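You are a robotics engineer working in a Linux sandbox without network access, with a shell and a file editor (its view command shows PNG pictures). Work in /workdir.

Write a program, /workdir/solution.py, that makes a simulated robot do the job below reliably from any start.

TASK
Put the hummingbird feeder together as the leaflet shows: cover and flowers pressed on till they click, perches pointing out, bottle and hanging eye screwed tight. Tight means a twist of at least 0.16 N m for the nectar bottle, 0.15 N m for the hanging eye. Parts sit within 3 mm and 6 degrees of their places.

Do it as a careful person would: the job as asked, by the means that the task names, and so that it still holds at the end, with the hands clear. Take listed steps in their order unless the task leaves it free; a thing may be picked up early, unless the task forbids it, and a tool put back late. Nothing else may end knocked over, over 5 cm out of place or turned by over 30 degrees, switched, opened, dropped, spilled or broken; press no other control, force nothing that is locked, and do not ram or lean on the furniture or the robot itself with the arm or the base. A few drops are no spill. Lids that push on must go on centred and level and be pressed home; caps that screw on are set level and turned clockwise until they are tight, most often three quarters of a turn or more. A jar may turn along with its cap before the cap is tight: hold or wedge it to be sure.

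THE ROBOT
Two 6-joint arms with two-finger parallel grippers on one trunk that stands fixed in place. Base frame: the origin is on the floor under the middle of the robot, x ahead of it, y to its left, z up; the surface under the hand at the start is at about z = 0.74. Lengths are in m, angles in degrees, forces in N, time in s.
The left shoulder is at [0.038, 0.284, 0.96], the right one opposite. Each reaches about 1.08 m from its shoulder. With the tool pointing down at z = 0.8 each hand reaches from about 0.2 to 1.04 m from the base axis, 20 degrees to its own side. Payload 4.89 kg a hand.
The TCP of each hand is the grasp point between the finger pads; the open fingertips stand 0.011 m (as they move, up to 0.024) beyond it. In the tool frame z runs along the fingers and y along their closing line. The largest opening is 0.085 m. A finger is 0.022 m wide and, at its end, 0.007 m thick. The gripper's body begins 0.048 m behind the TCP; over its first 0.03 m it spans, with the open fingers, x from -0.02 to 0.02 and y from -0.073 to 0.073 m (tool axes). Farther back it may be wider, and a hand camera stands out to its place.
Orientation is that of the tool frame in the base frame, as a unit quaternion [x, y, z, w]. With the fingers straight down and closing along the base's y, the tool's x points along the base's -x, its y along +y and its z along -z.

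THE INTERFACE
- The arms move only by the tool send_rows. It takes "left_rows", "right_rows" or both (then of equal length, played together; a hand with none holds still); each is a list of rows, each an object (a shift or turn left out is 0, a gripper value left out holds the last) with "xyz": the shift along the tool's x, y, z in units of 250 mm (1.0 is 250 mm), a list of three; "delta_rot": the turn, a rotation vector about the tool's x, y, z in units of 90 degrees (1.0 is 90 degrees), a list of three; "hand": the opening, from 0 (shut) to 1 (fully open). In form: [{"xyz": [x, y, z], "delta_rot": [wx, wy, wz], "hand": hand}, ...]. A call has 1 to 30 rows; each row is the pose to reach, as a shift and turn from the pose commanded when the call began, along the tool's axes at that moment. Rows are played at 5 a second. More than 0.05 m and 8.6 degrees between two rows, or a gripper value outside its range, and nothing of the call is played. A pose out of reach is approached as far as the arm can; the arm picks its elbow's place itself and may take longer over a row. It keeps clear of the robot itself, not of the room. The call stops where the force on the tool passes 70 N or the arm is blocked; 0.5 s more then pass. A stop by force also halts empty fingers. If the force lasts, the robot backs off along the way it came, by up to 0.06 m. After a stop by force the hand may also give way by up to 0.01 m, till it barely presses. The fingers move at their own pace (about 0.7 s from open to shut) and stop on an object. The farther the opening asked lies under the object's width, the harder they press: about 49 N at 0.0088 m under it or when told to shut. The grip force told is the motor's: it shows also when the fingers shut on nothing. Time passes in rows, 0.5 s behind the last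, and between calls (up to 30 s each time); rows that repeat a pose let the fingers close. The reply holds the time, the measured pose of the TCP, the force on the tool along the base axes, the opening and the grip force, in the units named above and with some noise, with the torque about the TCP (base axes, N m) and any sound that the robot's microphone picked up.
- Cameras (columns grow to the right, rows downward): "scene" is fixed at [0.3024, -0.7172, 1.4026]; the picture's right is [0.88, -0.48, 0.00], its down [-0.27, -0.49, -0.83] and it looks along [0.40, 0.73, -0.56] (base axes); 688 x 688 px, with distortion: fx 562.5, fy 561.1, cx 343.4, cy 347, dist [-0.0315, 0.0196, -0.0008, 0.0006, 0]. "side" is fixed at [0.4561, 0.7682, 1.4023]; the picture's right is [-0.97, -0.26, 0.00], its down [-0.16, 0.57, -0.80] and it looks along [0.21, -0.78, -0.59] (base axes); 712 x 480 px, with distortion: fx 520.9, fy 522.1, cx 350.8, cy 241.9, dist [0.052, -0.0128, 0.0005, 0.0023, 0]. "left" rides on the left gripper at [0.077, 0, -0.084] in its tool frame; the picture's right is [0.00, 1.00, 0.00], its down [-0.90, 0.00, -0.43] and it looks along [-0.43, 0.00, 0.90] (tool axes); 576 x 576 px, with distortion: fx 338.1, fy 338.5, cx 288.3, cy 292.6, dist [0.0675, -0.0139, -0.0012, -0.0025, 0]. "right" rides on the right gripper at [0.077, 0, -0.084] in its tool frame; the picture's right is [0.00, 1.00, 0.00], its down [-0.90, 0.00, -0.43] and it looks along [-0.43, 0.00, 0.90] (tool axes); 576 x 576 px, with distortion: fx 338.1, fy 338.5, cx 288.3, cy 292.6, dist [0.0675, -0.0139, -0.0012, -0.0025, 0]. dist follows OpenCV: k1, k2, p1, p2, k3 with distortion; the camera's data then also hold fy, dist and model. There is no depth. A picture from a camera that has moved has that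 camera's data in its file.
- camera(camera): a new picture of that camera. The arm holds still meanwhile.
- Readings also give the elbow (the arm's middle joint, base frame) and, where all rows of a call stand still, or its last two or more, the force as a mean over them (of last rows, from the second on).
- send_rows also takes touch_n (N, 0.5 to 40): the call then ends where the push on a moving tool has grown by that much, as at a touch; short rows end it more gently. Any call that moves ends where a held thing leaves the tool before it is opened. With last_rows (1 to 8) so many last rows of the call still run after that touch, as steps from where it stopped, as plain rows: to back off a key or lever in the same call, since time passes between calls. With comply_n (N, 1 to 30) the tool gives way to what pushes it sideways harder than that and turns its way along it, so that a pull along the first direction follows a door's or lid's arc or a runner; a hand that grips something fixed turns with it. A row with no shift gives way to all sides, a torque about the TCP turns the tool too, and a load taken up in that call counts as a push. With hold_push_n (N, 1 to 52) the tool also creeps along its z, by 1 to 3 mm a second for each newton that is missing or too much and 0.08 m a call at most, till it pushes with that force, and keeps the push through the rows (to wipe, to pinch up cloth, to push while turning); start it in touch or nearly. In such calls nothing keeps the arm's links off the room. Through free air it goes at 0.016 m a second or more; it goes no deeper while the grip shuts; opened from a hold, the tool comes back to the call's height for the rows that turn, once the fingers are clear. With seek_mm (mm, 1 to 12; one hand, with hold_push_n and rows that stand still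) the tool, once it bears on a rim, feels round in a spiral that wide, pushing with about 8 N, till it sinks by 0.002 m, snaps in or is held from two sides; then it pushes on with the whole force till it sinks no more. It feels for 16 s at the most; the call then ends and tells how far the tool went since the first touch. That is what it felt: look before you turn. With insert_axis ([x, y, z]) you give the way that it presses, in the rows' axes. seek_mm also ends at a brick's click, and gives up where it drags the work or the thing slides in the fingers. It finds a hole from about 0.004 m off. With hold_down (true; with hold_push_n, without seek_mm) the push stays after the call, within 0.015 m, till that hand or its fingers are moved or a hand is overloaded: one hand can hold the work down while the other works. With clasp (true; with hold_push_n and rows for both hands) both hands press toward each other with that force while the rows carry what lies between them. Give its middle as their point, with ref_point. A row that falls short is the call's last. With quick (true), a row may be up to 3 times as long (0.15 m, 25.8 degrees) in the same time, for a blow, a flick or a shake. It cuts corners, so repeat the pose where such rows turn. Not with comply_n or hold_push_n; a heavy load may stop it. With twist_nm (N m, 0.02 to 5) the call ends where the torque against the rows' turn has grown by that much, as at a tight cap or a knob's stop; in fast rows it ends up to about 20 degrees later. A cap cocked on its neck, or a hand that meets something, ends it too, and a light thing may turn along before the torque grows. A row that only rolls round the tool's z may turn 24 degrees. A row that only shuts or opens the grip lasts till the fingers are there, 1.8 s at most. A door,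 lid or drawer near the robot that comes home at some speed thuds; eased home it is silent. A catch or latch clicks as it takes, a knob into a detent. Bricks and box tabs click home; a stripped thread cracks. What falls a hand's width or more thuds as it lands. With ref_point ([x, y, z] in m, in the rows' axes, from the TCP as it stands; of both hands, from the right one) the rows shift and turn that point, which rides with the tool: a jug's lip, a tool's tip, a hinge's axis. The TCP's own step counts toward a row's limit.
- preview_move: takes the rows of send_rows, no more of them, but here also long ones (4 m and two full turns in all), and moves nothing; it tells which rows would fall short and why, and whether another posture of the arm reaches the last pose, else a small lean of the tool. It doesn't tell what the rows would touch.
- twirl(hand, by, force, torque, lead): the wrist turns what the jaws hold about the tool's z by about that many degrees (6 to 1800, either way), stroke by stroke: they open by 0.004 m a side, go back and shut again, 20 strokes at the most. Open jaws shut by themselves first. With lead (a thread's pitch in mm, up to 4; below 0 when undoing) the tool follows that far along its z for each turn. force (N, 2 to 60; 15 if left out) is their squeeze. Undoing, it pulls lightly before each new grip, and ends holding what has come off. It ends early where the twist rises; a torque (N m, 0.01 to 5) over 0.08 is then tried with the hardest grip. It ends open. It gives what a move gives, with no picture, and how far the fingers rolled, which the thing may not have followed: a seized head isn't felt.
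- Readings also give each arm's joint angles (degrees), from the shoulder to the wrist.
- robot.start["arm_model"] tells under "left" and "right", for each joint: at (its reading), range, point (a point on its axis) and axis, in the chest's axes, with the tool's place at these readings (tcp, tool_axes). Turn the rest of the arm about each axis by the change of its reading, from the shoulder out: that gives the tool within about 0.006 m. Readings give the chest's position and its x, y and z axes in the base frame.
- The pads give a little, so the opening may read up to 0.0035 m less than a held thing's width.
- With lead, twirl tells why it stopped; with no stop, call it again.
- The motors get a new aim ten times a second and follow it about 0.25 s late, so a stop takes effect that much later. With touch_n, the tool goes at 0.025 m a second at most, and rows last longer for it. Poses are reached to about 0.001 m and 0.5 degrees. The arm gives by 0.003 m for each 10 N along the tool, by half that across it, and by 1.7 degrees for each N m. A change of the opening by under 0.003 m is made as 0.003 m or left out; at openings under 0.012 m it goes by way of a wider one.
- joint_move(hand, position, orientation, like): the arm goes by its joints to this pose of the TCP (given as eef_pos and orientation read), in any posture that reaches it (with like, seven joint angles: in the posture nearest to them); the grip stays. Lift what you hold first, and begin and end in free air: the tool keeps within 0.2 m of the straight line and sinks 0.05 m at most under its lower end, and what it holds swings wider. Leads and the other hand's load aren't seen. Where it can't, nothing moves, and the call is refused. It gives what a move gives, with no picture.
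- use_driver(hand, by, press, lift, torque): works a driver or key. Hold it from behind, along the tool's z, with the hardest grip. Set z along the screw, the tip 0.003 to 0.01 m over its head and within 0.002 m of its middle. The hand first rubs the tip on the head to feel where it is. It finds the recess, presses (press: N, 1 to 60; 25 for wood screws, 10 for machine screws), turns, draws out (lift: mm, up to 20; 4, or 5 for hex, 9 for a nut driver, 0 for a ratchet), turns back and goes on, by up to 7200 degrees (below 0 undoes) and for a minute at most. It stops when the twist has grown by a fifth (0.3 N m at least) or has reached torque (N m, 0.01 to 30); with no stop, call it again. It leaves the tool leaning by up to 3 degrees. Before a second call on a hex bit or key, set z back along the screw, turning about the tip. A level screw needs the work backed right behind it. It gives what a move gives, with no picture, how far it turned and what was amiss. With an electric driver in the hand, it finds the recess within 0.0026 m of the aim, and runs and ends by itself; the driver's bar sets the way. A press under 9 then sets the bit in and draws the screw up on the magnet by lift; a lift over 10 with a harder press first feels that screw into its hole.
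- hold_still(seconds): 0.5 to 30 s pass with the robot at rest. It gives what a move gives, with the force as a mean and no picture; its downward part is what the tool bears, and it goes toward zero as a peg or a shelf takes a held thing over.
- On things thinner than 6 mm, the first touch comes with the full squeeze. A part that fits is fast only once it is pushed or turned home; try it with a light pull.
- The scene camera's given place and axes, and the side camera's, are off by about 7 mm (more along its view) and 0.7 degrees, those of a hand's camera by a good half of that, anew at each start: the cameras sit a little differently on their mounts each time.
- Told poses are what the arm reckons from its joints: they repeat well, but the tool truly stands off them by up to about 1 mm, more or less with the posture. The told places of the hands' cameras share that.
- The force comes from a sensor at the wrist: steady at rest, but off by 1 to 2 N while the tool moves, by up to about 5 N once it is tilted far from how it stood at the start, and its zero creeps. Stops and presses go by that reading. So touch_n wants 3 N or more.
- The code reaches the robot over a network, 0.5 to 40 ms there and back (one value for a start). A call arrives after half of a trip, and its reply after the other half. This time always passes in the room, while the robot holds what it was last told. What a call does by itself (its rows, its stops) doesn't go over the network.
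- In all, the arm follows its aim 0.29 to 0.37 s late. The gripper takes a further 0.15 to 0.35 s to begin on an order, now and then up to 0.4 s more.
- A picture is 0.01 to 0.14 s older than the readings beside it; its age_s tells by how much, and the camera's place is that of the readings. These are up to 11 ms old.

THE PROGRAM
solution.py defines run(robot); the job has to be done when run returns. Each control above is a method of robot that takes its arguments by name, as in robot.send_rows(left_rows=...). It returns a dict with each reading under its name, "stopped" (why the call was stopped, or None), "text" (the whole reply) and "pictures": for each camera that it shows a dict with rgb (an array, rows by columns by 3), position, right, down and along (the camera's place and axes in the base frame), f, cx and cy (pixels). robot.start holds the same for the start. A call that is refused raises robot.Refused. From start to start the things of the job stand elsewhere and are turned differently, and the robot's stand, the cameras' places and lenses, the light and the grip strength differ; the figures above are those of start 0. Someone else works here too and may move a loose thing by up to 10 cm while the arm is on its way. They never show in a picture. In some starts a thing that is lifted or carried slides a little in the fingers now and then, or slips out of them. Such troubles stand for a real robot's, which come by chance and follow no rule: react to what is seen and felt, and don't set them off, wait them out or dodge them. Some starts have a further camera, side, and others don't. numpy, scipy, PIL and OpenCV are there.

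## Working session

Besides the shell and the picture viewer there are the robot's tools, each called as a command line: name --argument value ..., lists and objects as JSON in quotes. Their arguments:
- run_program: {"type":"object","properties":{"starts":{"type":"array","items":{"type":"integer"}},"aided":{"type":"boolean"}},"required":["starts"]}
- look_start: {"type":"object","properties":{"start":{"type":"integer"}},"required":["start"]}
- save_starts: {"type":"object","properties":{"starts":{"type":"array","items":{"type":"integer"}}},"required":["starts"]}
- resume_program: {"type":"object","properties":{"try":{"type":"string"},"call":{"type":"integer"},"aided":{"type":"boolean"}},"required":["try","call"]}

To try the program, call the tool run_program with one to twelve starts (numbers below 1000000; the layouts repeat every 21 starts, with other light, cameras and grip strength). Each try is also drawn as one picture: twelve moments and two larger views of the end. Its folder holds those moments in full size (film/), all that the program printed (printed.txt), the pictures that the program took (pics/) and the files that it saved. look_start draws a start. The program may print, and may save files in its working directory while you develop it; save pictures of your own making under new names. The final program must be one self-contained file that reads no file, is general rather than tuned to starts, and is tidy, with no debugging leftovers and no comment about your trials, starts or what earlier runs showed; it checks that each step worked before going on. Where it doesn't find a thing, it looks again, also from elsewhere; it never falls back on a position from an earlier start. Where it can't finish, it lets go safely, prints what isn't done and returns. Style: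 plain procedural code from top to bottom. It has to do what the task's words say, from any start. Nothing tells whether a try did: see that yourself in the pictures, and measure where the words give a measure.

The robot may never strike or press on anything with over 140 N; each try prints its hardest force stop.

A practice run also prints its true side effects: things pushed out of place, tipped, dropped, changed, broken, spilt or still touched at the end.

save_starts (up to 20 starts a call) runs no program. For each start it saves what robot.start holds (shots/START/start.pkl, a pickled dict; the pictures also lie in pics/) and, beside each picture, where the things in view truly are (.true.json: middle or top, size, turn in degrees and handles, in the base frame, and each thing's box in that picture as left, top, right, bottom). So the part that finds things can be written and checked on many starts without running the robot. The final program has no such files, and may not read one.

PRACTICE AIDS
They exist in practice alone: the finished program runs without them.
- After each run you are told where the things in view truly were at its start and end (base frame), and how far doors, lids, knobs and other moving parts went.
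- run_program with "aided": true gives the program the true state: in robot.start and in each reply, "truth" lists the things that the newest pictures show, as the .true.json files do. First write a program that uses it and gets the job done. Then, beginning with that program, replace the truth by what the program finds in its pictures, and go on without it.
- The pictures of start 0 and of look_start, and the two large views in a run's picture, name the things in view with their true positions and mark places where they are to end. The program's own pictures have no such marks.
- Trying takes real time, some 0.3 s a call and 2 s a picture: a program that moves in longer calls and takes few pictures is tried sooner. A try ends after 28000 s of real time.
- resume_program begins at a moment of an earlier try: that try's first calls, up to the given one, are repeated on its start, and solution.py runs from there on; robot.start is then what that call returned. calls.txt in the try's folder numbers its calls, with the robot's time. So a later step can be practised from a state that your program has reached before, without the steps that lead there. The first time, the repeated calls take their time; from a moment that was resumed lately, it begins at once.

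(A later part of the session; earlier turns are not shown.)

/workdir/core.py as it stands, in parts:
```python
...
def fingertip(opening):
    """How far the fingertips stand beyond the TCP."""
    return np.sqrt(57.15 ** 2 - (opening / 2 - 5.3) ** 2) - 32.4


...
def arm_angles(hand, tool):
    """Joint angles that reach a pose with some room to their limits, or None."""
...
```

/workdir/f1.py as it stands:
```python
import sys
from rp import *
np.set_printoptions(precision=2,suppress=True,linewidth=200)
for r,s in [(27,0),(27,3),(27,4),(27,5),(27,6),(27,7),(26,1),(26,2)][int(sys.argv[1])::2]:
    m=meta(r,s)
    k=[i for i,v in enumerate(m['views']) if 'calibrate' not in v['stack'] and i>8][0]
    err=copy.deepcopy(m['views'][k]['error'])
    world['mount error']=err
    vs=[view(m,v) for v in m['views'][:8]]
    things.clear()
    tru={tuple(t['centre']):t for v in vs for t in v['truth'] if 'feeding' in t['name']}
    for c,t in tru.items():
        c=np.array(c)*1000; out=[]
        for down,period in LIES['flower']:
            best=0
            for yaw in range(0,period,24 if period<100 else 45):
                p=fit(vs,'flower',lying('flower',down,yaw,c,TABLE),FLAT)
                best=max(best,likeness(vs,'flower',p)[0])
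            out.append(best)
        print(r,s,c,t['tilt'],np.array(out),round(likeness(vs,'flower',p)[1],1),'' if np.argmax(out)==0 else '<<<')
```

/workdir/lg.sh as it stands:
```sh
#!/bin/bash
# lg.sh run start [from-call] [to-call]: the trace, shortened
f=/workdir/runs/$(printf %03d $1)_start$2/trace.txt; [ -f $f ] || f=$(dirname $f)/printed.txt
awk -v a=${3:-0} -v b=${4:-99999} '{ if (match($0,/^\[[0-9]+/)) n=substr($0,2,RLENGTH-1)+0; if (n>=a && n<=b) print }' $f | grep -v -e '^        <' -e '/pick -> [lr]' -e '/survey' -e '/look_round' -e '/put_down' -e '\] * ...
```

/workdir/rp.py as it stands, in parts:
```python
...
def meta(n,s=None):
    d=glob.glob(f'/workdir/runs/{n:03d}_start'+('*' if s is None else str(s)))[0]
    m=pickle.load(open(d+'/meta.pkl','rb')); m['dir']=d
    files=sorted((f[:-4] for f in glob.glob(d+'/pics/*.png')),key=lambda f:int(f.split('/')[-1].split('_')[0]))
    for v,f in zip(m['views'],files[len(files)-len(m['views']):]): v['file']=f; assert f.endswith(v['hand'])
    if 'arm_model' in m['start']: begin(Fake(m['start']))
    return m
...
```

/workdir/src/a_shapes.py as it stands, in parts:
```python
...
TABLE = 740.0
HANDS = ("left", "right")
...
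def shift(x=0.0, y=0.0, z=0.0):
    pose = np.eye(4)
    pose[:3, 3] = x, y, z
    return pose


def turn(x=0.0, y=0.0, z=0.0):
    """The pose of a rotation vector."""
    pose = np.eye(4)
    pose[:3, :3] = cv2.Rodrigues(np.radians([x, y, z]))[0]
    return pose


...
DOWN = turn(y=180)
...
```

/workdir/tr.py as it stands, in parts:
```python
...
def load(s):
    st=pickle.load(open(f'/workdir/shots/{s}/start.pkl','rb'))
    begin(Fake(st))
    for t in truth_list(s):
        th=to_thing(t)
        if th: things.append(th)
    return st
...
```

```bash
cd /workdir; ./lg.sh 30 18 | sed -n 1,110p
```

```text
[0|0s] survey
[18|24s] add <cover [912.3 253.5 754.]> -> True 0.92 err[-0.7 3.5 -0.]
[18|24s] add <moat [662.4 11.2 748.2]> -> True 0.97 err[0.4 3.2 0.2]
[18|24s] add <basin [800.3 66.7 754.]> -> True 1.07 err[-0.7 3.7 -0.]
[18|24s] forget <basin [800.3 66.7 754.]> -> None 
[18|24s] forget <moat [662.4 11.2 748.2]> -> None 
[30|43s] /calibrate -> None [2.9 -0.5 5.7] [-0.01, -0.06, 0.15]
[43|67s] /calibrate -> None [-3.4 -0. 0.3] [-0.24, -0.1, 0.19]
[43|67s] add <cover [914.3 249.5 754.]> -> True 0.92 err[1.3 -0.5 0.]
[43|67s] add <moat [662.6 7.2 748.2]> -> True 0.93 err[0.6 -0.8 0.2]
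[43|67s] add <basin [801.2 63. 754.]> -> True 1.06 err[0.2 -0. 0.]
[43|67s] add <perch [644.5 137.9 754.]> -> True 0.72 err[0.5 -1.1 0.]
[43|67s] add <eye [644.9 -152.5 747.2] z[0.62, 0.77, -0.14]> -> True 0.87 err[-0.1 -0.5 0.2] tilt98
[43|67s] add <perch [685.1 327.8 754.]> -> True 0.79 err[2.1 -0.2 -0.]
[43|67s] add <perch [840.9 381.9 754.]> -> True 0.75 err[0.9 -0.1 0.]
[43|67s] add <perch [916.9 426.9 754.]> -> True 0.74 err[0.9 -1.1 0.]
[43|67s] add <flower [861.6 -117.6 751.1]> -> True 0.82 err[0.6 0.4 0.1]
[43|67s] add <flower [934. -282.9 751.2]> -> True 0.84 err[1. 0.1 0.2]
[43|67s] add <flower [867.4 -49.9 751.1]> -> True 0.82 err[0.4 0.1 0.1]
[43|67s] add <flower [989.5 -248.8 751.1]> -> True 0.85 err[0.5 0.2 0.1]
[43|67s] add <bottle [974. -23.1 768.] z[0.99, -0.1, 0.0]> -> True 0.80 err[1. 0.9 -0.] tilt90
[43|67s] add <bottle holder [940.9 -110.4 753.]> -> True 0.94 err[0.9 -0.4 0.]
[43|67s] add <flower holder [755. -165.8 747.]> -> True 0.87 err[-0. -0.8 0.]
[43|67s] site_basin
[43|67s] plan_pick 1 24 (left <basin [801.2 63. 754.]> pinch(w3 low0 l0) 19) 0.1s
[45|78s] follow <basin [801.8 62.8 754.]> -> True like[0.97, 0.97] err[0.8 -0.2 0.]
[45|78s] forget <flower [867.4 -49.9 751.1]> -> None 
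[48|84s] take left <basin [801.8 62.8 754.]> 3 -> True opening 3.6
[49|85s] put_down left #24
[51|90s] lower left [780. 120. 740.] 13 2.00 -> 0.34 load[1.8, 0.03]
[55|95s] /site_basin -> None 
[67|113s] /calibrate -> None [-2.8 0.3 0.4] [-0.17, -0.35, 0.38]
[82|145s] /calibrate -> None [2.9 -0.3 5.4] [-0.0, -0.2, 0.53]
[82|145s] === MOUNT cover cpu 9 
[82|145s] site_basin
[82|145s] /site_basin -> None 
[82|145s] plan_pick 1 4 (left <cover [914.3 249.5 754.]> pinch(w38 low0 l0) 54) 0.1s
[85|156s] follow <cover [914.4 249.3 754.]> -> True like[0.87, 1.0] err[1.4 -0.7 0.]
[88|163s] take left <cover [914.4 249.3 754.]> 38 -> True opening 37.7
[91|167s] measure_grip cover moved [0.2 -0.8 -0.7] [0.3 0.7 -0.] [0.85, 0.71] err[1.1 -0.8 0.3]
[91|167s] follow <basin [780.9 119.7 754.]> -> True like[1.0, 0.66] err[0.9 -0.3 0.]
[93|172s] lower left [780.9 119.7 759.] 16 1.20 -> 2.33 load[1.0, 0.03]
[93|172s] /insert -> [0. 0. 19.] 
[102|185s] !! None ['heard: snap']
[103|186s] !! stopped in row 4 (left hand): the held thing left the tool; the commanded pose is now the measured one []
[103|187s] /press_home -> True 
[103|187s] forget <cover [780.9 119.7 773.]> -> None 
[105|189s] follow <base [781.3 119.7 763.5]> -> True like[0.91, 1.0] err[1.3 -1.3 0.]
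[105|189s] === MOUNT flower cpu 9 
[105|189s] plan_pick 4 96 (right <flower [861.6 -117.6 751.1]> pinch(w13 low0 l0) 28.80) 0.2s
[108|199s] follow <flower [861.5 -117.4 751.1]> -> True like[0.86, 1.0] err[0.5 0.6 0.1]
[108|199s] forget <flower [989.5 -248.8 751.1]> -> None 
[108|199s] forget <flower [868.5 -51. 751.1]> -> None 
[111|205s] take right <flower [861.5 -117.4 751.1]> 12.80 -> True opening 12.7
[114|210s] measure_grip flower moved [0. 0.1 0.] [-0. 0.2 -0.2] [0.94, 0.69] err[0. -0. 0.]
[114|210s] follow <base [780.4 121.2 763.5]> -> True like[0.92, 0.95] err[0.4 0.2 0.]
[116|215s] lower right [737.9 106.6 764.] 15 1.20 -> 1.08 load[2.0, 0.01]
[116|215s] /insert -> [-45. 0. 24.] 
[121|224s] !! None ['heard: snap']
[122|226s] /press_home -> True 
[124|228s] follow <base [780.9 121.1 763.5]> -> True like[0.92, 0.94] err[-0.1 0.1 0.]
[124|228s] === MOUNT flower cpu 10 
[124|228s] plan_pick 3 72 (right <flower [867.7 -49.8 751.1]> pinch(w13 low0 l0) 28.80) 0.6s
[126|231s] follow <flower [867.3 -50. 751.1]> -> True like[0.86, 1.0] err[0.3 -0. 0.1]
[129|237s] take right <flower [867.3 -50. 751.1]> 12.80 -> True opening 12.7
[132|242s] measure_grip flower moved [0. -0.1 -0.2] [0. 0.3 -0.4] [0.95, 0.69] err[0.4 0.9 -0.3]
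[132|242s] follow <base [780.7 121.3 763.5]> -> True like[0.9, 0.91] err[-0.3 0.3 0.]
[134|248s] lower right [795.2 78.7 764.] 15 1.20 -> 1.29 load[1.1, 0.02]
[134|248s] /insert -> [-0. -45. 24.] 
[140|257s] !! None ['heard: snap']
[141|260s] /press_home -> True 
[143|262s] follow <base [781.1 121.5 763.5]> -> True like[0.93, 0.91] err[0.1 0.5 0.]
[143|262s] === MOUNT flower cpu 12 
[143|262s] plan_pick 2 48 (right <flower [989.3 -249.7 751.2]> pinch(w13 low0 l15) 28.80) 14.2s
[145|279s] follow <flower [989.6 -248.9 751.2]> -> True like[0.85, 1.0] err[0.6 0.1 0.2]
[148|285s] take right <flower [989.6 -248.9 751.2]> 12.80 -> True opening 12.7
[151|290s] measure_grip flower moved [-0.1 0.3 0.6] [0.2 -1.3 0.8] [0.86, 0.78] err[1.4 -0.2 -0.8]
[151|290s] follow <base [781.1 121.6 763.5]> -> True like[0.91, 0.9] err[0.1 0.6 0.]
[153|296s] lower right [766.5 164.1 764.] 15 1.20 -> 0.97 load[1.7, 0.02]
[153|296s] /insert -> [0. 45. 24.] 
[155|299s] /press_home -> False 
[155|299s] /press_home -> False 
[155|299s] forget <flower [767.3 164.2 775.2]> -> None 
[155|299s] look_round [767.3 164.2 750.]
[162|317s] forget <perch [840.9 381.9 754.]> -> None 
[162|317s] add <flower [768.1 162.7 777.1]> -> True 0.85 err[1.1 -1.3 0.1]
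[162|317s] === MOUNT flower cpu 28 
[162|317s] plan_pick 2 48 (left <flower [768.1 162.7 777.1]> pinch(w13 low0 l0) 28.80) 10.3s
[164|333s] follow <flower [767.9 162.8 777.1]> -> True like[0.93, 1.0] err[0.9 -1.2 0.1]
[164|333s] forget <bottle [974. -23.1 768.] z[0.99, -0.1, 0.0]> -> None 
[167|338s] take left <flower [767.9 162.8 777.1]> 12.80 -> True opening 12.7
[170|342s] measure_grip flower moved [-0. -0.1 0.8] [0. -0.2 1.6] [0.94, 0.66] err[1.8 -0.4 -0.6] tilt1
[170|342s] follow <base [782. 120.3 763.5]> -> True like[0.93, 0.92] err[1. -0.7 0.]
[172|347s] lower left [824.7 134.6 764.] 15 1.20 -> 0.87 load[1.8, 0.02]
[172|347s] /insert -> [45. 0. 24.] 
[177|355s] !! None ['heard: snap']
[178|357s] /press_home -> True 
[180|359s] follow <base [782.9 119.8 763.5]> -> True like[0.95, 0.88] err[0.9 -1.2 0.]
[180|359s] === MOUNT flower cpu 39 
[180|359s] plan_pick 1 24 (right <flower [934. -282.9 751.2]> pinch(w13 low0 l15) 28.80) 6.2s
[183|375s] follow <flower [933.9 -283.1 751.2]> -> True like[0.85, 1.0] err[0.9 -0.1 0.2]
[186|387s] take right <flower [933.9 -283.1 751.2]> 12.80 -> True opening 12.7
[189|392s] measure_grip flower moved [-0.1 0.4 0.5] [0.3 -1.4 1.] [0.89, 0.79] err[0.5 1.1 -0.7]
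[189|392s] follow <base [781.7 121.5 763.5]> -> True like[0.92, 0.87] err[-0.3 0.5 0.]
[191|397s] lower right [767.7 164.3 764.] 15 1.20 -> 0.76 load[1.9, 0.0]
[191|397s] /insert -> [0. 45. 24.] 
[193|400s] /press_home -> False 
[193|400s] /press_home -> False 
[193|400s] forget <flower [768.3 164.7 775.2]> -> None 
[193|400s] look_round [768.3 164.7 750.]
```

```bash
cd /workdir; ./lg.sh 30 20 | grep -n -i -A40 'MOUNT moat' | head -90
```

```text
151:[296|610s] === MOUNT moat cpu 19 
152-[296|610s] plan_pick 1 24 (right <moat [996.6 -63.3 748.2]> pinch(w54 low0 l30) 70) 1.8s
153-[300|628s] follow <moat [996.7 -63.1 748.2]> -> True like[0.98, 1.0] err[0.7 -1.1 0.2]
154-[303|635s] take right <moat [996.7 -63.1 748.2]> 54 -> True opening 53.6
155-[305|637s] measure_grip moat moved [-0.4 -0.4 0.5] [0. -0.5 0.] [0.98, 1.0] err[0.3 -1. -0.7]
156-[305|637s] forget <base [612.9 61.8 763.5]> -> None 
157-[305|637s] look_round [612.9 61.8 750.]
158-[306|637s] !! stopped in row 26 (right hand): the held thing left the tool; the commanded pose is now the measured one ['heard: thud']
159-[310|648s] add <base [614. 60.6 763.5]> -> True 0.98 err[1. -1.4 0.]
160-[310|648s] add <moat [775.1 193.2 748.2]> -> True 0.94 err[1.1 -1.8 0.2]
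161-[310|648s] add <flower [615.2 105.2 782.1]> -> False 0.64 err[-2.8 -0.8 7.1]
162-[310|648s] follow <base [612.9 61.8 763.5]> -> False like[0.0, 0.0] err[-0.1 -0.2 0.]
163-[311|650s] forget <moat [609.4 81.4 934.2] z[0.08, -0.5, 0.86]> -> None 
164-[311|650s] look_round [609.4 81.4 750.]
165-[318|667s] /insert -> None 
166:[318|667s] === MOUNT moat cpu 25 
167-[318|667s] plan_pick 1 24 (left <moat [775.1 193.2 748.2]> pinch(w54 low0 l0) 70) 0.1s
168-[320|674s] follow <moat [773.3 195.2 748.2]> -> True like[0.99, 1.0] err[-0.7 0.2 0.2]
169-[323|680s] take left <moat [773.3 195.2 748.2]> 54 -> True opening 53.3
170-[326|684s] measure_grip moat moved [0. -0.5 -0.] [0.1 0.6 0.2] [0.93, 1.0] err[-0.3 -0.2 0.2]
171-[326|684s] follow <base [612.8 61.5 763.5]> -> True like[0.99, 0.38] err[-0.2 -0.5 0.]
172-[328|691s] lower left [612.8 61.5 885.] 19 1.20 -> -0.45 load[1.6, 0.0]
173-[328|691s] /insert -> [0. 0. 145.] 
174-[332|696s] follow <base [613.8 61.8 763.5]> -> True like[0.94, 0.47] err[0.8 -0.2 0.]
175-[334|701s] follow <base [613.2 61.9 763.5]> #2 -> True like[0.96, 0.96] err[0.2 -0.1 0.]
176-[334|701s] === MOUNT eye cpu 25 
177-[334|701s] plan_pick 1 24 (right <eye [962.8 -367.2 747.2] z[0.8, -0.58, -0.14]> pinch(w16 low1 l75) 32) 0.1s
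178-[338|715s] follow <eye [962.4 -366.3 747.2] z[0.8, -0.58, -0.14]> -> True like[0.94, 0.99] err[0.4 -1.3 0.2] tilt98
179-[341|721s] take right <eye [962.4 -366.3 747.2] z[0.8, -0.58, -0.14]> 16 -> True opening 15.8
180-[342|723s] hand_over right
181-[347|732s] measure_grip eye moved [-0.5 0.7 2.2] [-0.6 2.3 -0.7] [0.85, 1.68] err[-0.4 0.8 0.1] tilt55
182-[350|738s] take left <eye [779.6 197.8 971.1] z[-0.01, 0.82, 0.58]> 8 -> True opening 7.2
183-[353|741s] measure_grip eye moved [0.2 -0.1 2.1] [0.1 -0.1 0.3] [0.98, 0.76] err[-0.3 -1. -1.1] tilt55
184-[353|741s] /hand_over -> left 
185-[356|750s] measure_grip eye moved [-0. -0.5 -0.8] [0. -0.4 -0.] [0.98, 0.74] err[-0.5 -0.6 -0.8] tilt1
186-[356|750s] follow <base [612.9 61.5 763.5]> -> True like[0.98, 0.32] err[-0.1 -0.5 0.]
187-[358|755s] lower left [615.5 65.1 888.] 16 1.20 -> 8.20 load[1.7, 0.0]
188-[361|758s] measure_grip eye moved [0.1 -0.1 -0.] [0. 1. -0.] [0.98, 0.72] err[-0.7 -0.2 0.1] tilt2
189-[361|758s] follow <base [612.9 61.7 763.5]> -> True like[0.99, 0.31] err[-0.1 -0.3 0.]
190-[363|763s] lower left [612.9 61.7 888.] 16 1.20 -> 4.07 load[1.9, 0.0]
191-[363|763s] /insert -> [0. 0. 148.] 
192-[363|763s] screw_tight left
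193-[365|768s] screw_by left 109.70 1.00 -> True load[18.5, 0.04] z937.2 roll125
194-[369|776s] take left <eye [613.1 61.6 914.6]> 8 -> True opening 6.8
195-[371|785s] screw_by left 180.20 1.00 -> True load[20.0, 0.03] z937.5 roll125
196-[375|793s] take left <eye [613.6 61.8 914.6]> 8 -> True opening 6.8
197-[377|801s] screw_by left 179.70 1.00 -> True load[20.2, 0.04] z936.9 roll124
198-[381|808s] take left <eye [613.5 61.7 914.6]> 8 -> True opening 6.8
199-[384|816s] screw_by left 180.20 1.00 -> True load[22.5, 0.02] z937.4 roll125
200-[389|827s] take left <eye [613.7 61.9 914.6]> 8 -> True opening 6.8
201-[392|837s] screw_by left 179.80 1.00 -> True load[22.0, 0.02] z937.5 roll125
202-[396|845s] take left <eye [613.5 61.7 914.6]> 8 -> True opening 6.8
203-[399|852s] screw_by left 180.30 1.00 -> True load[22.4, 0.01] z937.2 roll125
204-[403|860s] take left <eye [614.2 61.8 914.6]> 8 -> True opening 7.2
205-[406|872s] screw_by left 180.10 1.00 -> True load[22.9, 0.0] z938.0 roll125
206-[410|880s] take left <eye [614.2 61.7 914.6]> 8 -> True opening 6.8
```

```bash
cd /workdir; cat > q.py <<'EOF'
import glob,pickle,collections,numpy as np
c=collections.Counter(); ex=None
for d in sorted(glob.glob('runs/029_*')+glob.glob('runs/030_*')):
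    try: m=pickle.load(open(d+'/meta.pkl','rb'))
    except Exception as e: print(d,e); continue
    vs=[v for v in m['views'] if v['truth']]
    t=vs[-1]['truth']
    b=[x for x in t if x['name']=='nectar basin']
    ps=[x for x in t if x['name']=='perch']
    if b:
        print(d[5:],[(p['tilt'],round(1000*float(np.linalg.norm(np.array(p['centre'][:2])-b[0]['centre'][:2])),1),round(p['centre'][2]*1000,1)) for p in ps])
    for p in ps: c[p['tilt']]+=1; ex=p
print(c); print(ex)
EOF
python q.py
```

```text
029_start10 [(6, 88.8, 772.0), (6, 88.8, 772.0), (6, 88.8, 772.0), (6, 88.8, 772.0)]
029_start11 [(0, 345.8, 754.0), (0, 135.1, 754.0), (0, 152.9, 754.0), (0, 306.4, 754.0)]
029_start13 [(6, 88.8, 772.0), (6, 88.8, 772.0), (6, 88.8, 772.0), (6, 89.7, 772.0)]
029_start15 [(6, 88.8, 772.0), (6, 89.1, 772.0), (6, 89.1, 772.0), (6, 89.1, 771.0)]
029_start2 [(6, 89.0, 772.0), (6, 89.0, 772.0), (6, 88.2, 772.0), (6, 89.0, 772.0)]
029_start4 [(6, 88.6, 772.0), (6, 88.6, 772.0), (6, 89.0, 772.0), (6, 89.0, 772.0)]
029_start5 [(6, 89.0, 772.0), (6, 89.0, 772.0), (6, 89.0, 772.0), (6, 89.0, 772.0)]
029_start6 [(6, 88.5, 772.0), (6, 88.5, 772.0), (6, 89.0, 772.0), (6, 89.0, 772.0)]
029_start7 [(6, 89.3, 772.0), (6, 88.8, 772.0), (6, 89.3, 772.0), (6, 89.3, 772.0)]
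029_start8 [(6, 88.6, 772.0), (6, 88.9, 772.0), (6, 89.6, 772.0), (6, 89.6, 772.0)]
030_start11 [(6, 89.1, 772.0), (6, 88.1, 772.0), (6, 89.1, 772.0), (6, 89.1, 772.0)]
030_start12 [(6, 89.0, 772.0), (6, 88.5, 772.0), (6, 88.5, 772.0), (6, 89.0, 772.0)]
030_start14 [(6, 89.2, 772.0), (6, 89.1, 772.0), (6, 89.2, 772.0), (6, 88.1, 772.0)]
030_start16 [(6, 89.1, 772.0), (6, 89.8, 772.0), (6, 88.4, 772.0), (6, 89.1, 772.0)]
030_start17 [(6, 89.0, 772.0), (6, 89.0, 772.0), (6, 89.0, 772.0), (6, 89.0, 772.0)]
030_start18 [(6, 89.1, 772.0), (6, 89.1, 772.0), (6, 89.1, 772.0), (6, 89.1, 772.0)]
030_start19 [(6, 88.6, 772.0), (7, 88.5, 772.0), (6, 88.3, 772.0), (6, 89.4, 772.0)]
030_start20 [(6, 88.6, 772.0), (6, 88.3, 772.0), (6, 89.2, 772.0), (6, 89.2, 772.0)]
030_start25 [(6, 88.8, 772.0), (6, 88.4, 772.0), (6, 88.8, 772.0), (6, 88.8, 772.0)]
030_start28 [(6, 89.6, 772.0), (6, 88.2, 772.0), (6, 88.7, 772.0), (6, 89.1, 772.0)]
030_start31 [(90, 728.0, 13.0), (90, 476.7, 13.0), (146, 364.9, 745.0), (79, 405.0, 764.0)]
030_start34 [(6, 88.8, 772.0), (6, 89.6, 772.0), (6, 88.2, 772.0), (6, 89.0, 772.0)]
Counter({6: 79, 0: 4, 90: 2, 7: 1, 146: 1, 79: 1})
{'name': 'perch', 'centre': [0.522, -0.104, 0.772], 'size': [0.048, 0.04, 0.029], 'yaw': 123.0, 'tilt': 6, 'foot_top_z': [0.755, 0.788]}
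```

```bash
cd /workdir; cat tr.py; cat > q2.py <<'EOF'
from tr import *
load(0)
for y in range(250,-251,-50):
    row=''
    for x in range(500,901,20):
        s=''
        for h in HANDS:
            tools=[shift(x,y,TABLE+46.3+fingertip(0))@turn(z=yaw)@DOWN for yaw in (0,90,180,270)]
            ok=any(arm_angles(h,t) is not None and arm_angles(h,shift(z=60)@t) is not None for t in tools)
            s+=h[0] if ok else '.'
        row+=s+' '
    print(f'{y:5d}',row)
print('     ',' '.join(f'{x//10:2d}' for x in range(500,901,20)))
EOF
python q2.py
```

```text
# helpers for offline tests: truth -> things
import json,pickle,numpy as np
import core
from core import *
NAMES={'nectar basin':'basin','feeder cover':'cover','feeding flower':'flower','perch':'perch','nectar bottle':'bottle','ant moat':'moat','hanging eye':'eye','flower holder':'flower holder','bottle holder':'bottle holder'}
def truth_list(s):
    seen={}
    for c in ('scene','side','left','right'):
        try: d=json.load(open(f'/workdir/shots/{s}/pics/000_{c}.true.json'))
        except FileNotFoundError: continue
        for t in d['things']: seen[(t['name'],tuple(t['centre']))]=t
    return list(seen.values())
def to_thing(t):
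    k=NAMES.get(t['name'])
    if k is None: return None
    c=np.array(t['centre'])*1000
    if k=='bottle': pose=turn(z=t['yaw'])@turn(y=90)
    elif k=='eye': pose=turn(z=t['yaw']-90)@turn(y=98)@turn(z=90)
    elif k=='flower' and t['tilt']>5: pose=turn(z=t['yaw'])@turn(y=t['tilt'])
    else: pose=turn(z=t['yaw'])
    pose=shift(*c-middle_of(k,pose))@pose
    low=placed(pose,SKIN[k])[:,2].min()
    if k not in('bottle',): pose=shift(z=TABLE-low)@pose
    return {'kind':k,'pose':pose}
class Fake:
    class Refused(Exception): pass
    def __init__(s,start): s.start=start
def load(s):
    st=pickle.load(open(f'/workdir/shots/{s}/start.pkl','rb'))
    begin(Fake(st))
    for t in truth_list(s):
        th=to_thing(t)
        if th: things.append(th)
    return st
if __name__=='__main__':
    from collections import Counter
    for s in range(21):
        load(s);print(s,dict(Counter(t['kind'] for t in things)), set(t['name'] for t in truth_list(s))-set(NAMES))
  250 lr lr lr lr lr lr lr lr lr l. l. l. l. l. l. l. l. l. l. l. l. 
  200 lr lr lr lr lr lr lr lr lr lr lr l. l. l. l. l. l. l. l. l. l. 
  150 lr lr lr lr lr lr lr lr lr lr lr lr lr lr l. l. l. l. l. l. l. 
  100 lr lr lr lr lr lr lr lr lr lr lr lr lr lr lr lr l. l. l. l. l. 
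   50 lr lr lr lr lr lr lr lr lr lr lr lr lr lr lr lr lr l. l. l. .. 
    0 lr lr lr lr lr lr lr lr lr lr lr lr lr lr lr lr lr lr lr .. .. 
  -50 lr lr lr lr lr lr lr lr lr lr lr lr lr lr lr lr lr .r .r .r .. 
 -100 lr lr lr lr lr lr lr lr lr lr lr lr lr lr lr lr .r .r .r .r .r 
 -150 lr lr lr lr lr lr lr lr lr lr lr lr lr lr .r .r .r .r .r .r .r 
 -200 lr lr lr lr lr lr lr lr lr lr lr .r .r .r .r .r .r .r .r .r .r 
 -250 lr lr lr lr lr lr lr lr lr .r .r .r .r .r .r .r .r .r .r .r .r 
      50 52 54 56 58 60 62 64 66 68 70 72 74 76 78 80 82 84 86 88 90
```

```bash
cd /workdir; grep -l -i perch e*.py t*.py m*.py c*.py k*.py f1.py; ls runs; for f in e9.py e10.py e11.py e12.py e13.py; do echo "--- $f"; head -c 1500 $f; done
```

```text
e1.py
e2.py
e4.py
e5.py
e6.py
e7.py
e8.py
t.py
tr.py
m1.py
m4.py
c2.py
core.py
003_start0
004_start0
005_start0
006_start0
007_start0
008_start0
009_start0
010_start0
011_start0
012_start0
013_start0
014_start0
015_start0
016_start0
017_start0
018_start0
019_start0
020_start0
021_start0
022_start0
023_start0
024_start1
024_start2
025_start1
025_start2
026_start1
026_start2
026_start3
026_start4
027_start0
027_start3
027_start4
027_start5
027_start6
027_start7
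028_start0
028_start1
028_start3
028_start5
028_start6
028_start9
029_start10
029_start11
029_start13
029_start15
029_start2
029_start4
029_start5
029_start6
029_start7
029_start8
030_start11
030_start12
030_start14
030_start16
030_start17
030_start18
030_start19
030_start20
030_start25
030_start28
030_start31
030_start34
031_start31
032_start31
033_start31
034_start0
--- e9.py
def frame(z,x):
    z=np.array(z,float);z/=np.linalg.norm(z);x=np.array(x,float);x-=z*(x@z);x/=np.linalg.norm(x);return np.c_[x,np.cross(z,x),z]
def tp(*names,cam='side'):
    r=S['robot'].camera(camera=cam)
    print('   T',[(t['name'][-6:],t['centre'],t['yaw'],t['tilt']) for t in r['truth'] if any(n in t['name'] for n in names)])
def roll(h,deg,step=8,**kw):
    n=int(np.ceil(abs(deg)/step))
    r=S['robot'].send_rows(**{h+'_rows':[{'delta_rot':[0,0,deg*k/n/90]} for k in range(1,n+1)]},**kw);S['r']=r;print('  roll',deg,kw,brief(r,h),r[h+'_joint angles'][6],extra(r));return r
def run(robot):
    S['robot']=robot;S['r']=robot.hold_still(seconds=0.5);S['log']=[]
    for h in('left','right'): S[h]=pose(S['r'],h)
    grip('left',0.085);rel('left',[0,0,0.08]);to('left',[0.62,0.3,0.98],DOWN)
    h='right';u=rz(-68)@[1,0,0];g=np.array([0.897,-0.245,0.768])-0.015*u
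    R=frame([0,0,-1],-u);p=g+[0,0,0.008]
    to(h,p+[0,0,0.08],R);to(h,p+[0,0,0.04],R,fine=True);to(h,p,R);grip(h,0);rel(h,[0,0,0.1],hold=2);snap(h,'bottle held')
    H=np.array([0.62,0,0.92]);a=np.array([0,1,1])/2**.5;za=np.array([0,1,-1])/2**.5
    to(h,H-0.008*za,frame(za,-a),fine=True);tp('bottle')
    h='left';R=frame(-a,[-1,0,0]);p=H+a*0.044
    to(h,p+a*0.09,R,hold=2);snap(h,'see bottle');to(h,p+a*0.045,R,hold=2);snap(h,'see bottle');to(h,p,R,fine=True);snap('right','both');grip(h,0);tp('bottle')
    grip('right',0.085);rel('right',-za*0.1);to('right',[0.6,-0.3,0.98],DOWN);tp('bottle')
    C=np.array([0.717,-0.0237--- e10.py
def tp(*names,cam='side'):
    r=S['robot'].camera(camera=cam)
    print('   T',[(t['name'][-6:],t['centre'],t['yaw'],t['tilt']) for t in r['truth'] if any(n in t['name'] for n in names)])
def roll(h,deg,step=8,**kw):
    n=int(np.ceil(abs(deg)/step))
    r=S['robot'].send_rows(**{h+'_rows':[{'delta_rot':[0,0,deg*k/n/90]} for k in range(1,n+1)]+[{'delta_rot':[0,0,deg/90]}]*2},**kw);S['r']=r;print('  roll',deg,kw,brief(r,h),r[h+'_joint angles'][6],extra(r));return r
def run(robot):
    S['robot']=robot;S['r']=robot.hold_still(seconds=0.5);S['log']=[]
    for h in('left','right'): S[h]=pose(S['r'],h)
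    h='left'
    print(brief(S['r'],h),S['r'][h+'_joint angles'])
    for k in range(5):
        roll(h,45,hold_push_n=8,twist_nm=0.2);tp('bottle','cover')
--- e11.py
def tp(*names,cam='side'):
    r=S['robot'].camera(camera=cam)
    print('   T',[(t['name'][-6:],t['centre'],t['yaw'],t['tilt']) for t in r['truth'] if any(n in t['name'] for n in names)])
def roll(h,deg,step=8,**kw):
    n=int(np.ceil(abs(deg)/step))
    r=S['robot'].send_rows(**{h+'_rows':[{'delta_rot':[0,0,deg*k/n/90]} for k in range(1,n+1)]+[{'delta_rot':[0,0,deg/90]}]*2},**kw);S['r']=r;print('  roll',deg,kw,brief(r,h),r[h+'_joint angles'][6],extra(r));return r
def run(robot):
    S['robot']=robot;S['r']=robot.hold_still(seconds=0.5);S['log']=[]
    for h in('left','right'): S[h]=pose(S['r'],h)
    h='left'
    print(brief(S['r'],h),S['r'][h+'_joint angles'])
    rel(h,[0,0,0.0005]);grip(h,0.068);roll(h,-270,step=20);grip(h,0)
    for k in range(6):
        r=roll(h,45,hold_push_n=8,twist_nm=0.2);tp('bottle','cover')
        if r['stopped']:break
    r=robot.hold_still(seconds=1);print(brief(r,h))
--- e12.py
def tp(*names,cam='side'):
    r=S['robot'].camera(camera=cam)
    print('   T',[(t['name'][-6:],t['centre'],t['yaw'],t['tilt']) for t in r['truth'] if any(n in t['name'] for n in names)])
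def roll(h,deg,step=8,**kw):
    n=int(np.ceil(abs(deg)/step))
    r=S['robot'].send_rows(**{h+'_rows':[{'delta_rot':[0,0,deg*k/n/90]} for k in range(1,n+1)]+[{'delta_rot':[0,0,deg/90]}]*2},**kw);S['r']=r;print('  roll',deg,kw,brief(r,h),r[h+'_joint angles'][6],extra(r));return r
def run(robot):
    S['robot']=robot;S['r']=robot.hold_still(seconds=0.5);S['log']=[]
    for h in('left','right'): S[h]=pose(S['r'],h)
    h='left'
    grip(h,0.068);roll(h,-270,step=20);grip(h,0)
    for k in range(9):
        r=roll(h,30,step=5,hold_push_n=10,twist_nm=0.2);tp('bottle','cover')
        if r['stopped']:break
    r=robot.hold_still(seconds=1);print(brief(r,h))
--- e13.py
def tp(*names,cam='side'):
    r=S['robot'].camera(camera=cam)
    print('   T',[(t['name'][-6:],t['centre'][2],t['yaw']) for t in r['truth'] if any(n in t['name'] for n in names)])
def roll(h,deg,step=8,**kw):
    n=int(np.ceil(abs(deg)/step))
    r=S['robot'].send_rows(**{h+'_rows':[{'delta_rot':[0,0,deg*k/n/90]} for k in range(1,n+1)]+[{'delta_rot':[0,0,deg/90]}]*2},**kw);S['r']=r;print('  roll',deg,r[h+'_contact_force'][2],r[h+'_moment'][2],r[h+'_joint angles'][6],extra(r),end='');return r
def run(robot):
    S['robot']=robot;S['r']=robot.hold_still(seconds=0.5);S['log']=[]
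    for h in('left','right'): S[h]=pose(S['r'],h)
    h='left'
    push(h,30)
    for k in range(14):
        r=roll(h,12,step=3,hold_push_n=30);tp('r bottle','cover')
        if r['stopped']:break
    r=robot.hold_still(seconds=1);print(brief(r,h))
```

```bash
cd /workdir; cat e7.py; echo ------; cat e8.py; echo -----; for n in 009 010 011 012 013; do echo "== $n"; grep -i -n perch runs/${n}_start0/printed.txt | cut -c1-260 | head -14; done; cat lib0.py
```

```text
def run(robot):
    S['robot']=robot;S['r']=robot.hold_still(seconds=0.5);S['log']=[]
    for h in('left','right'): S[h]=pose(S['r'],h)
    h='right'
    def tp(r=None):
        r=r or robot.camera(camera='scene')
        return [(t['name'][:5],t['centre'],t['yaw'],t['tilt']) for t in r['truth'] if t['name'] in('perch','feeder cover') and abs(t['centre'][0]-0.72)<0.02]
    to(h,[0.65,-0.12,0.9],DOWN)
    to('left',[0.717,-0.024,0.9],DOWN,hand=0.6)
    h='left'
    zc=0.773+tip(0.038)
    to(h,[0.717,-0.024,zc+0.02],DOWN,fine=True);to(h,[0.717,-0.024,zc],DOWN);grip(h,0)
    rel(h,[0,0,0.01],hold=2);p,R=S[h]
    for a in np.arange(0,2.61,0.1):
        r=go(h,p,rx(a)@R,hold=1)
        print(round(a,1),np.round(Rot.from_matrix(pose(r,h)[1]@R.T).as_rotvec(degrees=True),2),tp())
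    go(h,p,R);rel(h,[0,0,-0.015],step=0.001,touch_n=4)
    print(tp())
------
def run(robot):
    S['robot']=robot;S['r']=robot.hold_still(seconds=0.5);S['log']=[]
    for h in('left','right'): S[h]=pose(S['r'],h)
    def tp(r=None):
        r=r or robot.camera(camera='side')
        print('   T',[(t['name'][:5],t['centre'],t['yaw'],t['tilt']) for t in r['truth'] if t['name'] in('perch','feeder cover') and abs(t['centre'][0]-0.72)<0.02])
    h='left'
    grip(h,0.06);rel(h,[0,0,0.06])
    R=rz(-90)@ry(-50)@DOWN;c=np.array([0.717,-0.024,0.785])
    p=c-R[:,2]*0.016
    to(h,p+[0,0,0.06],R);to(h,p,R);grip(h,0)
    rel(h,[0,0,-0.006],step=0.001)
    h='right'
    b=np.array([0.7204,-0.094,0.787+0.024])
    to(h,b+[0,0,0.05],rz(3)@DOWN,hand=0);to(h,b+[0,0,0.005]);rel(h,[0,0,-0.01],step=0.001,touch_n=3)
    for F in(10,20,30,40,50): push(h,F);tp()
    push(h,1);rel(h,[0,0,0.03]);tp()
    grip(h,0.03)
    for a in(3,5,-4):
        to(h,b+[0,0,-0.012],rz(93)@DOWN) if a!=3 else (to(h,b+[0,0,0.02],rz(93)@DOWN),to(h,b+[0,0,-0.012],rz(93)@DOWN))
        grip(h,0.010);tp()
        rel(h,[0,0,0],rz(93+a)@DOWN,hold=2);tp()
        grip(h,0.02);tp();S['r']=robot.hold_still(seconds=5);tp()
-----
== 009
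7:0.0 [0. 0. 0.] [('perch', [0.72, -0.112, 0.781], -87.0, 6), ('feede', [0.716, -0.023, 0.783], -87.0, 0)]
8:0.1 [0. 0. 0.] [('perch', [0.72, -0.112, 0.781], -87.0, 6), ('feede', [0.716, -0.023, 0.783], -87.0, 0)]
9:0.2 [0. 0. 0.] [('perch', [0.72, -0.112, 0.781], -87.0, 6), ('feede', [0.716, -0.023, 0.783], -87.0, 0)]
10:0.3 [0. 0. 0.] [('perch', [0.72, -0.112, 0.781], -87.0, 6), ('feede', [0.716, -0.023, 0.783], -87.0, 0)]
11:0.4 [0. 0. 0.] [('perch', [0.72, -0.112, 0.781], -87.0, 6), ('feede', [0.716, -0.023, 0.783], -87.0, 0)]
12:0.5 [0. 0. 0.] [('perch', [0.72, -0.112, 0.781], -87.0, 6), ('feede', [0.716, -0.023, 0.783], -87.0, 0)]
13:0.6 [0.69 0.23 0.  ] [('perch', [0.72, -0.112, 0.781], -87.0, 7), ('feede', [0.717, -0.023, 0.784], -87.0, 1)]
14:0.7 [0.69 0.23 0.  ] [('perch', [0.72, -0.112, 0.781], -87.0, 7), ('feede', [0.716, -0.023, 0.784], -87.0, 1)]
15:0.8 [0.69 0.23 0.  ] [('perch', [0.72, -0.112, 0.781], -87.0, 7), ('feede', [0.716, -0.023, 0.784], -87.0, 1)]
16:0.9 [0.69 0.23 0.  ] [('perch', [0.72, -0.112, 0.781], -87.0, 7), ('feede', [0.716, -0.023, 0.784], -87.0, 1)]
17:1.0 [0.69 0.23 0.  ] [('perch', [0.72, -0.112, 0.781], -87.0, 7), ('feede', [0.716, -0.023, 0.784], -87.0, 1)]
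18:1.1 [0.69 0.23 0.  ] [('perch', [0.72, -0.112, 0.781], -87.0, 7), ('feede', [0.716, -0.023, 0.784], -87.0, 1)]
19:1.2 [1.15 0.   0.  ] [('perch', [0.72, -0.112, 0.78], -87.0, 7), ('feede', [0.717, -0.023, 0.783], -87.0, 1)]
20:1.3 [1.15 0.   0.  ] [('perch', [0.72, -0.112, 0.78], -87.0, 7), ('feede', [0.717, -0.023, 0.783], -87.0, 1)]
== 010
11:   T [('perch', [0.721, -0.112, 0.773], -87.0, 0), ('feede', [0.717, -0.024, 0.773], -87.0, 0)]
13:   T [('perch', [0.721, -0.113, 0.772], -87.0, 1), ('feede', [0.717, -0.024, 0.773], -87.0, 0)]
15:   T [('perch', [0.722, -0.113, 0.772], -87.0, 1), ('feede', [0.717, -0.024, 0.774], -87.0, 1)]
17:   T [('perch', [0.722, -0.113, 0.771], -87.0, 2), ('feede', [0.717, -0.025, 0.775], -87.0, 2)]
19:   T [('perch', [0.723, -0.113, 0.771], -87.0, 3), ('feede', [0.717, -0.025, 0.776], -86.0, 3)]
22:   T [('perch', [0.723, -0.112, 0.771], -87.0, 7), ('feede', [0.717, -0.024, 0.773], -86.0, 0)]
27:   T [('perch', [0.722, -0.112, 0.772], -87.0, 5), ('feede', [0.717, -0.024, 0.773], -87.0, 0)]
29:   T [('perch', [0.722, -0.112, 0.772], -85.0, 5), ('feede', [0.717, -0.024, 0.773], -86.0, 0)]
31:   T [('perch', [0.722, -0.113, 0.771], -87.0, 6), ('feede', [0.717, -0.024, 0.773], -87.0, 0)]
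32:   T [('perch', [0.722, -0.113, 0.771], -87.0, 6), ('feede', [0.717, -0.024, 0.773], -87.0, 0)]
35:   T [('perch', [0.721, -0.112, 0.773], -87.0, 4), ('feede', [0.717, -0.024, 0.773], -87.0, 0)]
37:   T [('perch', [0.722, -0.112, 0.773], -83.0, 4), ('feede', [0.716, -0.024, 0.773], -87.0, 0)]
39:   T [('perch', [0.722, -0.113, 0.771], -87.0, 6), ('feede', [0.717, -0.024, 0.773], -87.0, 0)]
40:   T [('perch', [0.722, -0.113, 0.772], -87.0, 6), ('feede', [0.717, -0.024, 0.773], -87.0, 0)]
== 011
== 012
== 013
import numpy as np, pickle, time, json
from scipy.spatial.transform import Rotation as Rot
DOWN=np.array([[-1.,0,0],[0,1,0],[0,0,-1]])
CAMP=np.array([0.077,0,-0.084])
S={}
def rz(d): return Rot.from_euler('z',d,degrees=True).as_matrix()
def ry(d): return Rot.from_euler('y',d,degrees=True).as_matrix()
def rx(d): return Rot.from_euler('x',d,degrees=True).as_matrix()
def pose(r,h): return np.array(r[h+'_eef_pos']),Rot.from_quat(r[h+'_orientation']).as_matrix()
def init(robot):
    S['robot']=robot;S['r']=robot.start;S['log']=[]
    for h in('left','right'): S[h]=pose(robot.start,h)
def brief(r,h):
    return ' '.join(str(x) for x in(r['clock'],h,r[h+'_eef_pos'],'F',r[h+'_contact_force'],'M',r[h+'_moment'],'w',r[h+'_gripper_width'],r[h+'_finger_force'],'STOP' if r['stopped'] else ''))
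def go(h,p,R=None,hand=None,step=0.045,dstep=8,hold=0,**kw):
    robot=S['robot'];p0,R0=S[h]
    p=np.array(p,float)
    if R is None:R=R0
    rv=Rot.from_matrix(R0.T@R).as_rotvec()
    n=max(1,int(np.ceil(max(np.linalg.norm(p-p0)/step,np.degrees(np.linalg.norm(rv))/dstep))))
    P=[(p0+(p-p0)*k/n,R0@Rot.from_rotvec(rv*k/n).as_matrix()) for k in range(1,n+1)]
    P+=[P[-1]]*hold
    while P:
        part,P=P[:30],P[30:]
        p0,R0=S[h];rows=[]
        for q,Q in part:
            row={'xyz':(R0.T@(q-p0)/0.25).tolist(),'delta_rot':(Rot.from_matrix(R0.T@Q).as_rotvec()/(np.pi/2)).tolist()}
            if hand is not None: row['hand']=hand
            rows.append(row)
        r=robot.send_rows(**{h+'_rows':rows},**kw);S['r']=r
        S[h]=part[-1]
        if r['stopped']:
            S[h]=pose(r,h);break
    return r
def snap(h,tag=''):
    r=S['robot'].camera(camera=h)
    S['log'].append((tag,h,r))
    return r
def aim(target,R,dist):
    along=R@np.array([-0.431,0,0.902])
    return np.array(target)-along*dist-R@CAMP
def fk(model,q):
    R=np.eye(3);t=np.zeros(3);pts=[];axs=[]
    for j in range(7):
        a=np.array(model['axis'][j]);c=np.array(model['point'][j])
        pts.append(R@c+t);axs.append(R@a)
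        if j==2: continue
        Q=Rot.from_rotvec(a/np.linalg.norm(a)*np.radians(q[j]-model['at'][j])).as_matrix()
        t=t+R@(c-Q@c);R=R@Q
    ch=np.array([0,0,0.96])
    return R@np.array(model['tcp'])+t+ch,R@np.array(model['tool_axes']).T,np.array(pts)+ch,np.array(axs)
def ik(model,q,p,R):
    q=np.array(q,float);lo,hi=np.array(model['range']).T
    for it in range(60):
        p1,R1,pts,axs=fk(model,q)
        e=np.r_[p-p1,0.3*Rot.from_matrix(R@R1.T).as_rotvec()]
        if np.linalg.norm(e)<2e-4: break
        J=np.vstack([np.cross(axs,p1-pts).T,0.3*axs.T])
        d=np.degrees(J.T@np.linalg.solve(J@J.T+1e-4*np.eye(6),e))
        q=np.clip(q+d*min(1,15/np.abs(d).max()),lo,hi)
    return q,np.linalg.norm(e)
def extra(r): return ' | '.join(l[:200].split('; the commanded')[0] for l in r['text'].split('\n') if not l.startswith(('left_','right_','chest','clock','left joints','right joints')))
def rel(h,d,R=None,**kw):
    S[h]=pose(S['r'],h)
    r=go(h,S[h][0]+np.array(d),R,**kw);print('  rel',np.round(d,4),{k:v for k,v in kw.items()},brief(r,h),extra(r));return r
def to(h,p,R=None,fine=False,**kw):
    S[h]=pose(S['r'],h)
    if R is None:R=S[h][1]
    r=go(h,p,R,**kw)
    if fine:
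        S[h]=pose(S['r'],h);r=go(h,p,R,hold=1)
    print('to',np.round(p,4),brief(r,h),extra(r));return r
def grip(h,w):
    r=S['robot'].send_rows(**{h+'_rows':[{'hand':float(np.clip(w/0.085,0,1))}]*3});S['r']=r;print('  grip',w,brief(r,h),extra(r));return r
def tip(w): return 0.011+np.sqrt(0.05715**2-(w/2-0.0053)**2)-0.0434
def push(h,F,n=5,**kw):
    r=S['robot'].send_rows(**{h+'_rows':[{}]*n},hold_push_n=F,**kw);S['r']=r;print('  push',F,kw,brief(r,h),extra(r));return r
def truth(name):
    for t in S['robot'].camera(camera='scene')['truth']:
        if name in t['name']: print('   T',t['name'],t['centre'],t['yaw'],t['tilt'],t['foot_top_z'])
```

```bash
cd /workdir; cat e18.py; ./lg.sh 30 17 | grep -e MOUNT -e 'end'; tail -3 runs/030_start17/calls.txt; head -5 runs/030_start17/calls.txt; ls runs/030_start17 runs/030_start17/pics | head -20
```

```text
def tp(*names,cam='left'):
    r=S['robot'].camera(camera=cam)
    pr('   T',[(t['name'][-4:],t['centre'],t['yaw']) for t in r['truth'] if any(n in t['name'] for n in names)])
import builtins
pr=builtins.print
def loud(b): builtins.print=pr if b else (lambda *a,**k:None)
def roll(h,deg,step=8,dz=0,say=True,**kw):
    n=int(np.ceil(abs(deg)/step)) or 3
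    r=S['robot'].send_rows(**{h+'_rows':[{'xyz':[0,0,dz*k/n/0.25],'delta_rot':[0,0,deg*k/n/90]} for k in range(1,n+1)]+[{'xyz':[0,0,dz/0.25],'delta_rot':[0,0,deg/90]}]*2},**kw);S['r']=r
    if say:pr('  r',deg,dz,r[h+'_eef_pos'][2],r[h+'_contact_force'][2],r[h+'_moment'][2],r[h+'_joint angles'][6],r['stopped'] or '')
    return r
def run(robot):
    S['robot']=robot;S['r']=robot.hold_still(seconds=0.5);S['log']=[]
    for h in('left','right'): S[h]=pose(S['r'],h)
    h='left';loud(0)
    roll(h,0,dz=-0.01);r=roll(h,0,dz=-0.002);roll(h,112)
    for k in range(14):
        grip(h,0.042);roll(h,-180,step=22,say=False);grip(h,0)
        roll(h,0,dz=0.005,say=k<2)
        try: r=roll(h,180,step=12,dz=0.0005,twist_nm=0.15,say=True)
        except robot.Refused as e:
            pr(e);r=roll(h,180,step=8,dz=0.0005,twist_nm=0.15)
        if r['stopped']:break
        roll(h,0,dz=-0.005,say=k<1)
    pr(r['text'][-500:]);tp('eye','r bottle')
    r=robot.hold_still(seconds=1);pr(brief(r,h))
    roll(h,0,dz=0.004)
    for k in range(3):
        r=roll(h,5,step=2);tp('eye','r bottle')
[82|142s] === MOUNT cover cpu 8 
[103|181s] === MOUNT flower cpu 9 
[123|219s] === MOUNT flower cpu 10 
[141|249s] === MOUNT flower cpu 10 
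[160|282s] === MOUNT flower cpu 12 
[173|306s] === MOUNT flower cpu 14 
[204|374s] === MOUNT perch cpu 15 
[219|406s] === MOUNT perch cpu 16 
[234|436s] === MOUNT perch cpu 17 
[248|460s] === MOUNT perch cpu 17 
[262|485s] === MOUNT bottle cpu 18 
[319|612s] === MOUNT moat cpu 21 
[337|652s] === MOUNT eye cpu 22 
[350|700s] === MOUNT eye cpu 26 
[454|915s] end cpu 28
452 909.9 s send_rows
453 909.9 s camera
454 914.9 s send_rows
1 2.3 s send_rows
2 4.1 s send_rows
3 4.1 s camera
4 6.6 s send_rows
5 6.6 s camera
runs/030_start17:
calls.txt
film
film.png
meta.pkl
pics
printed.txt
solution.py
trace.txt

runs/030_start17/pics:
000_left.json
000_left.png
000_right.json
000_right.png
000_scene.json
000_scene.png
000_side.json
000_side.png
003_left.json
```

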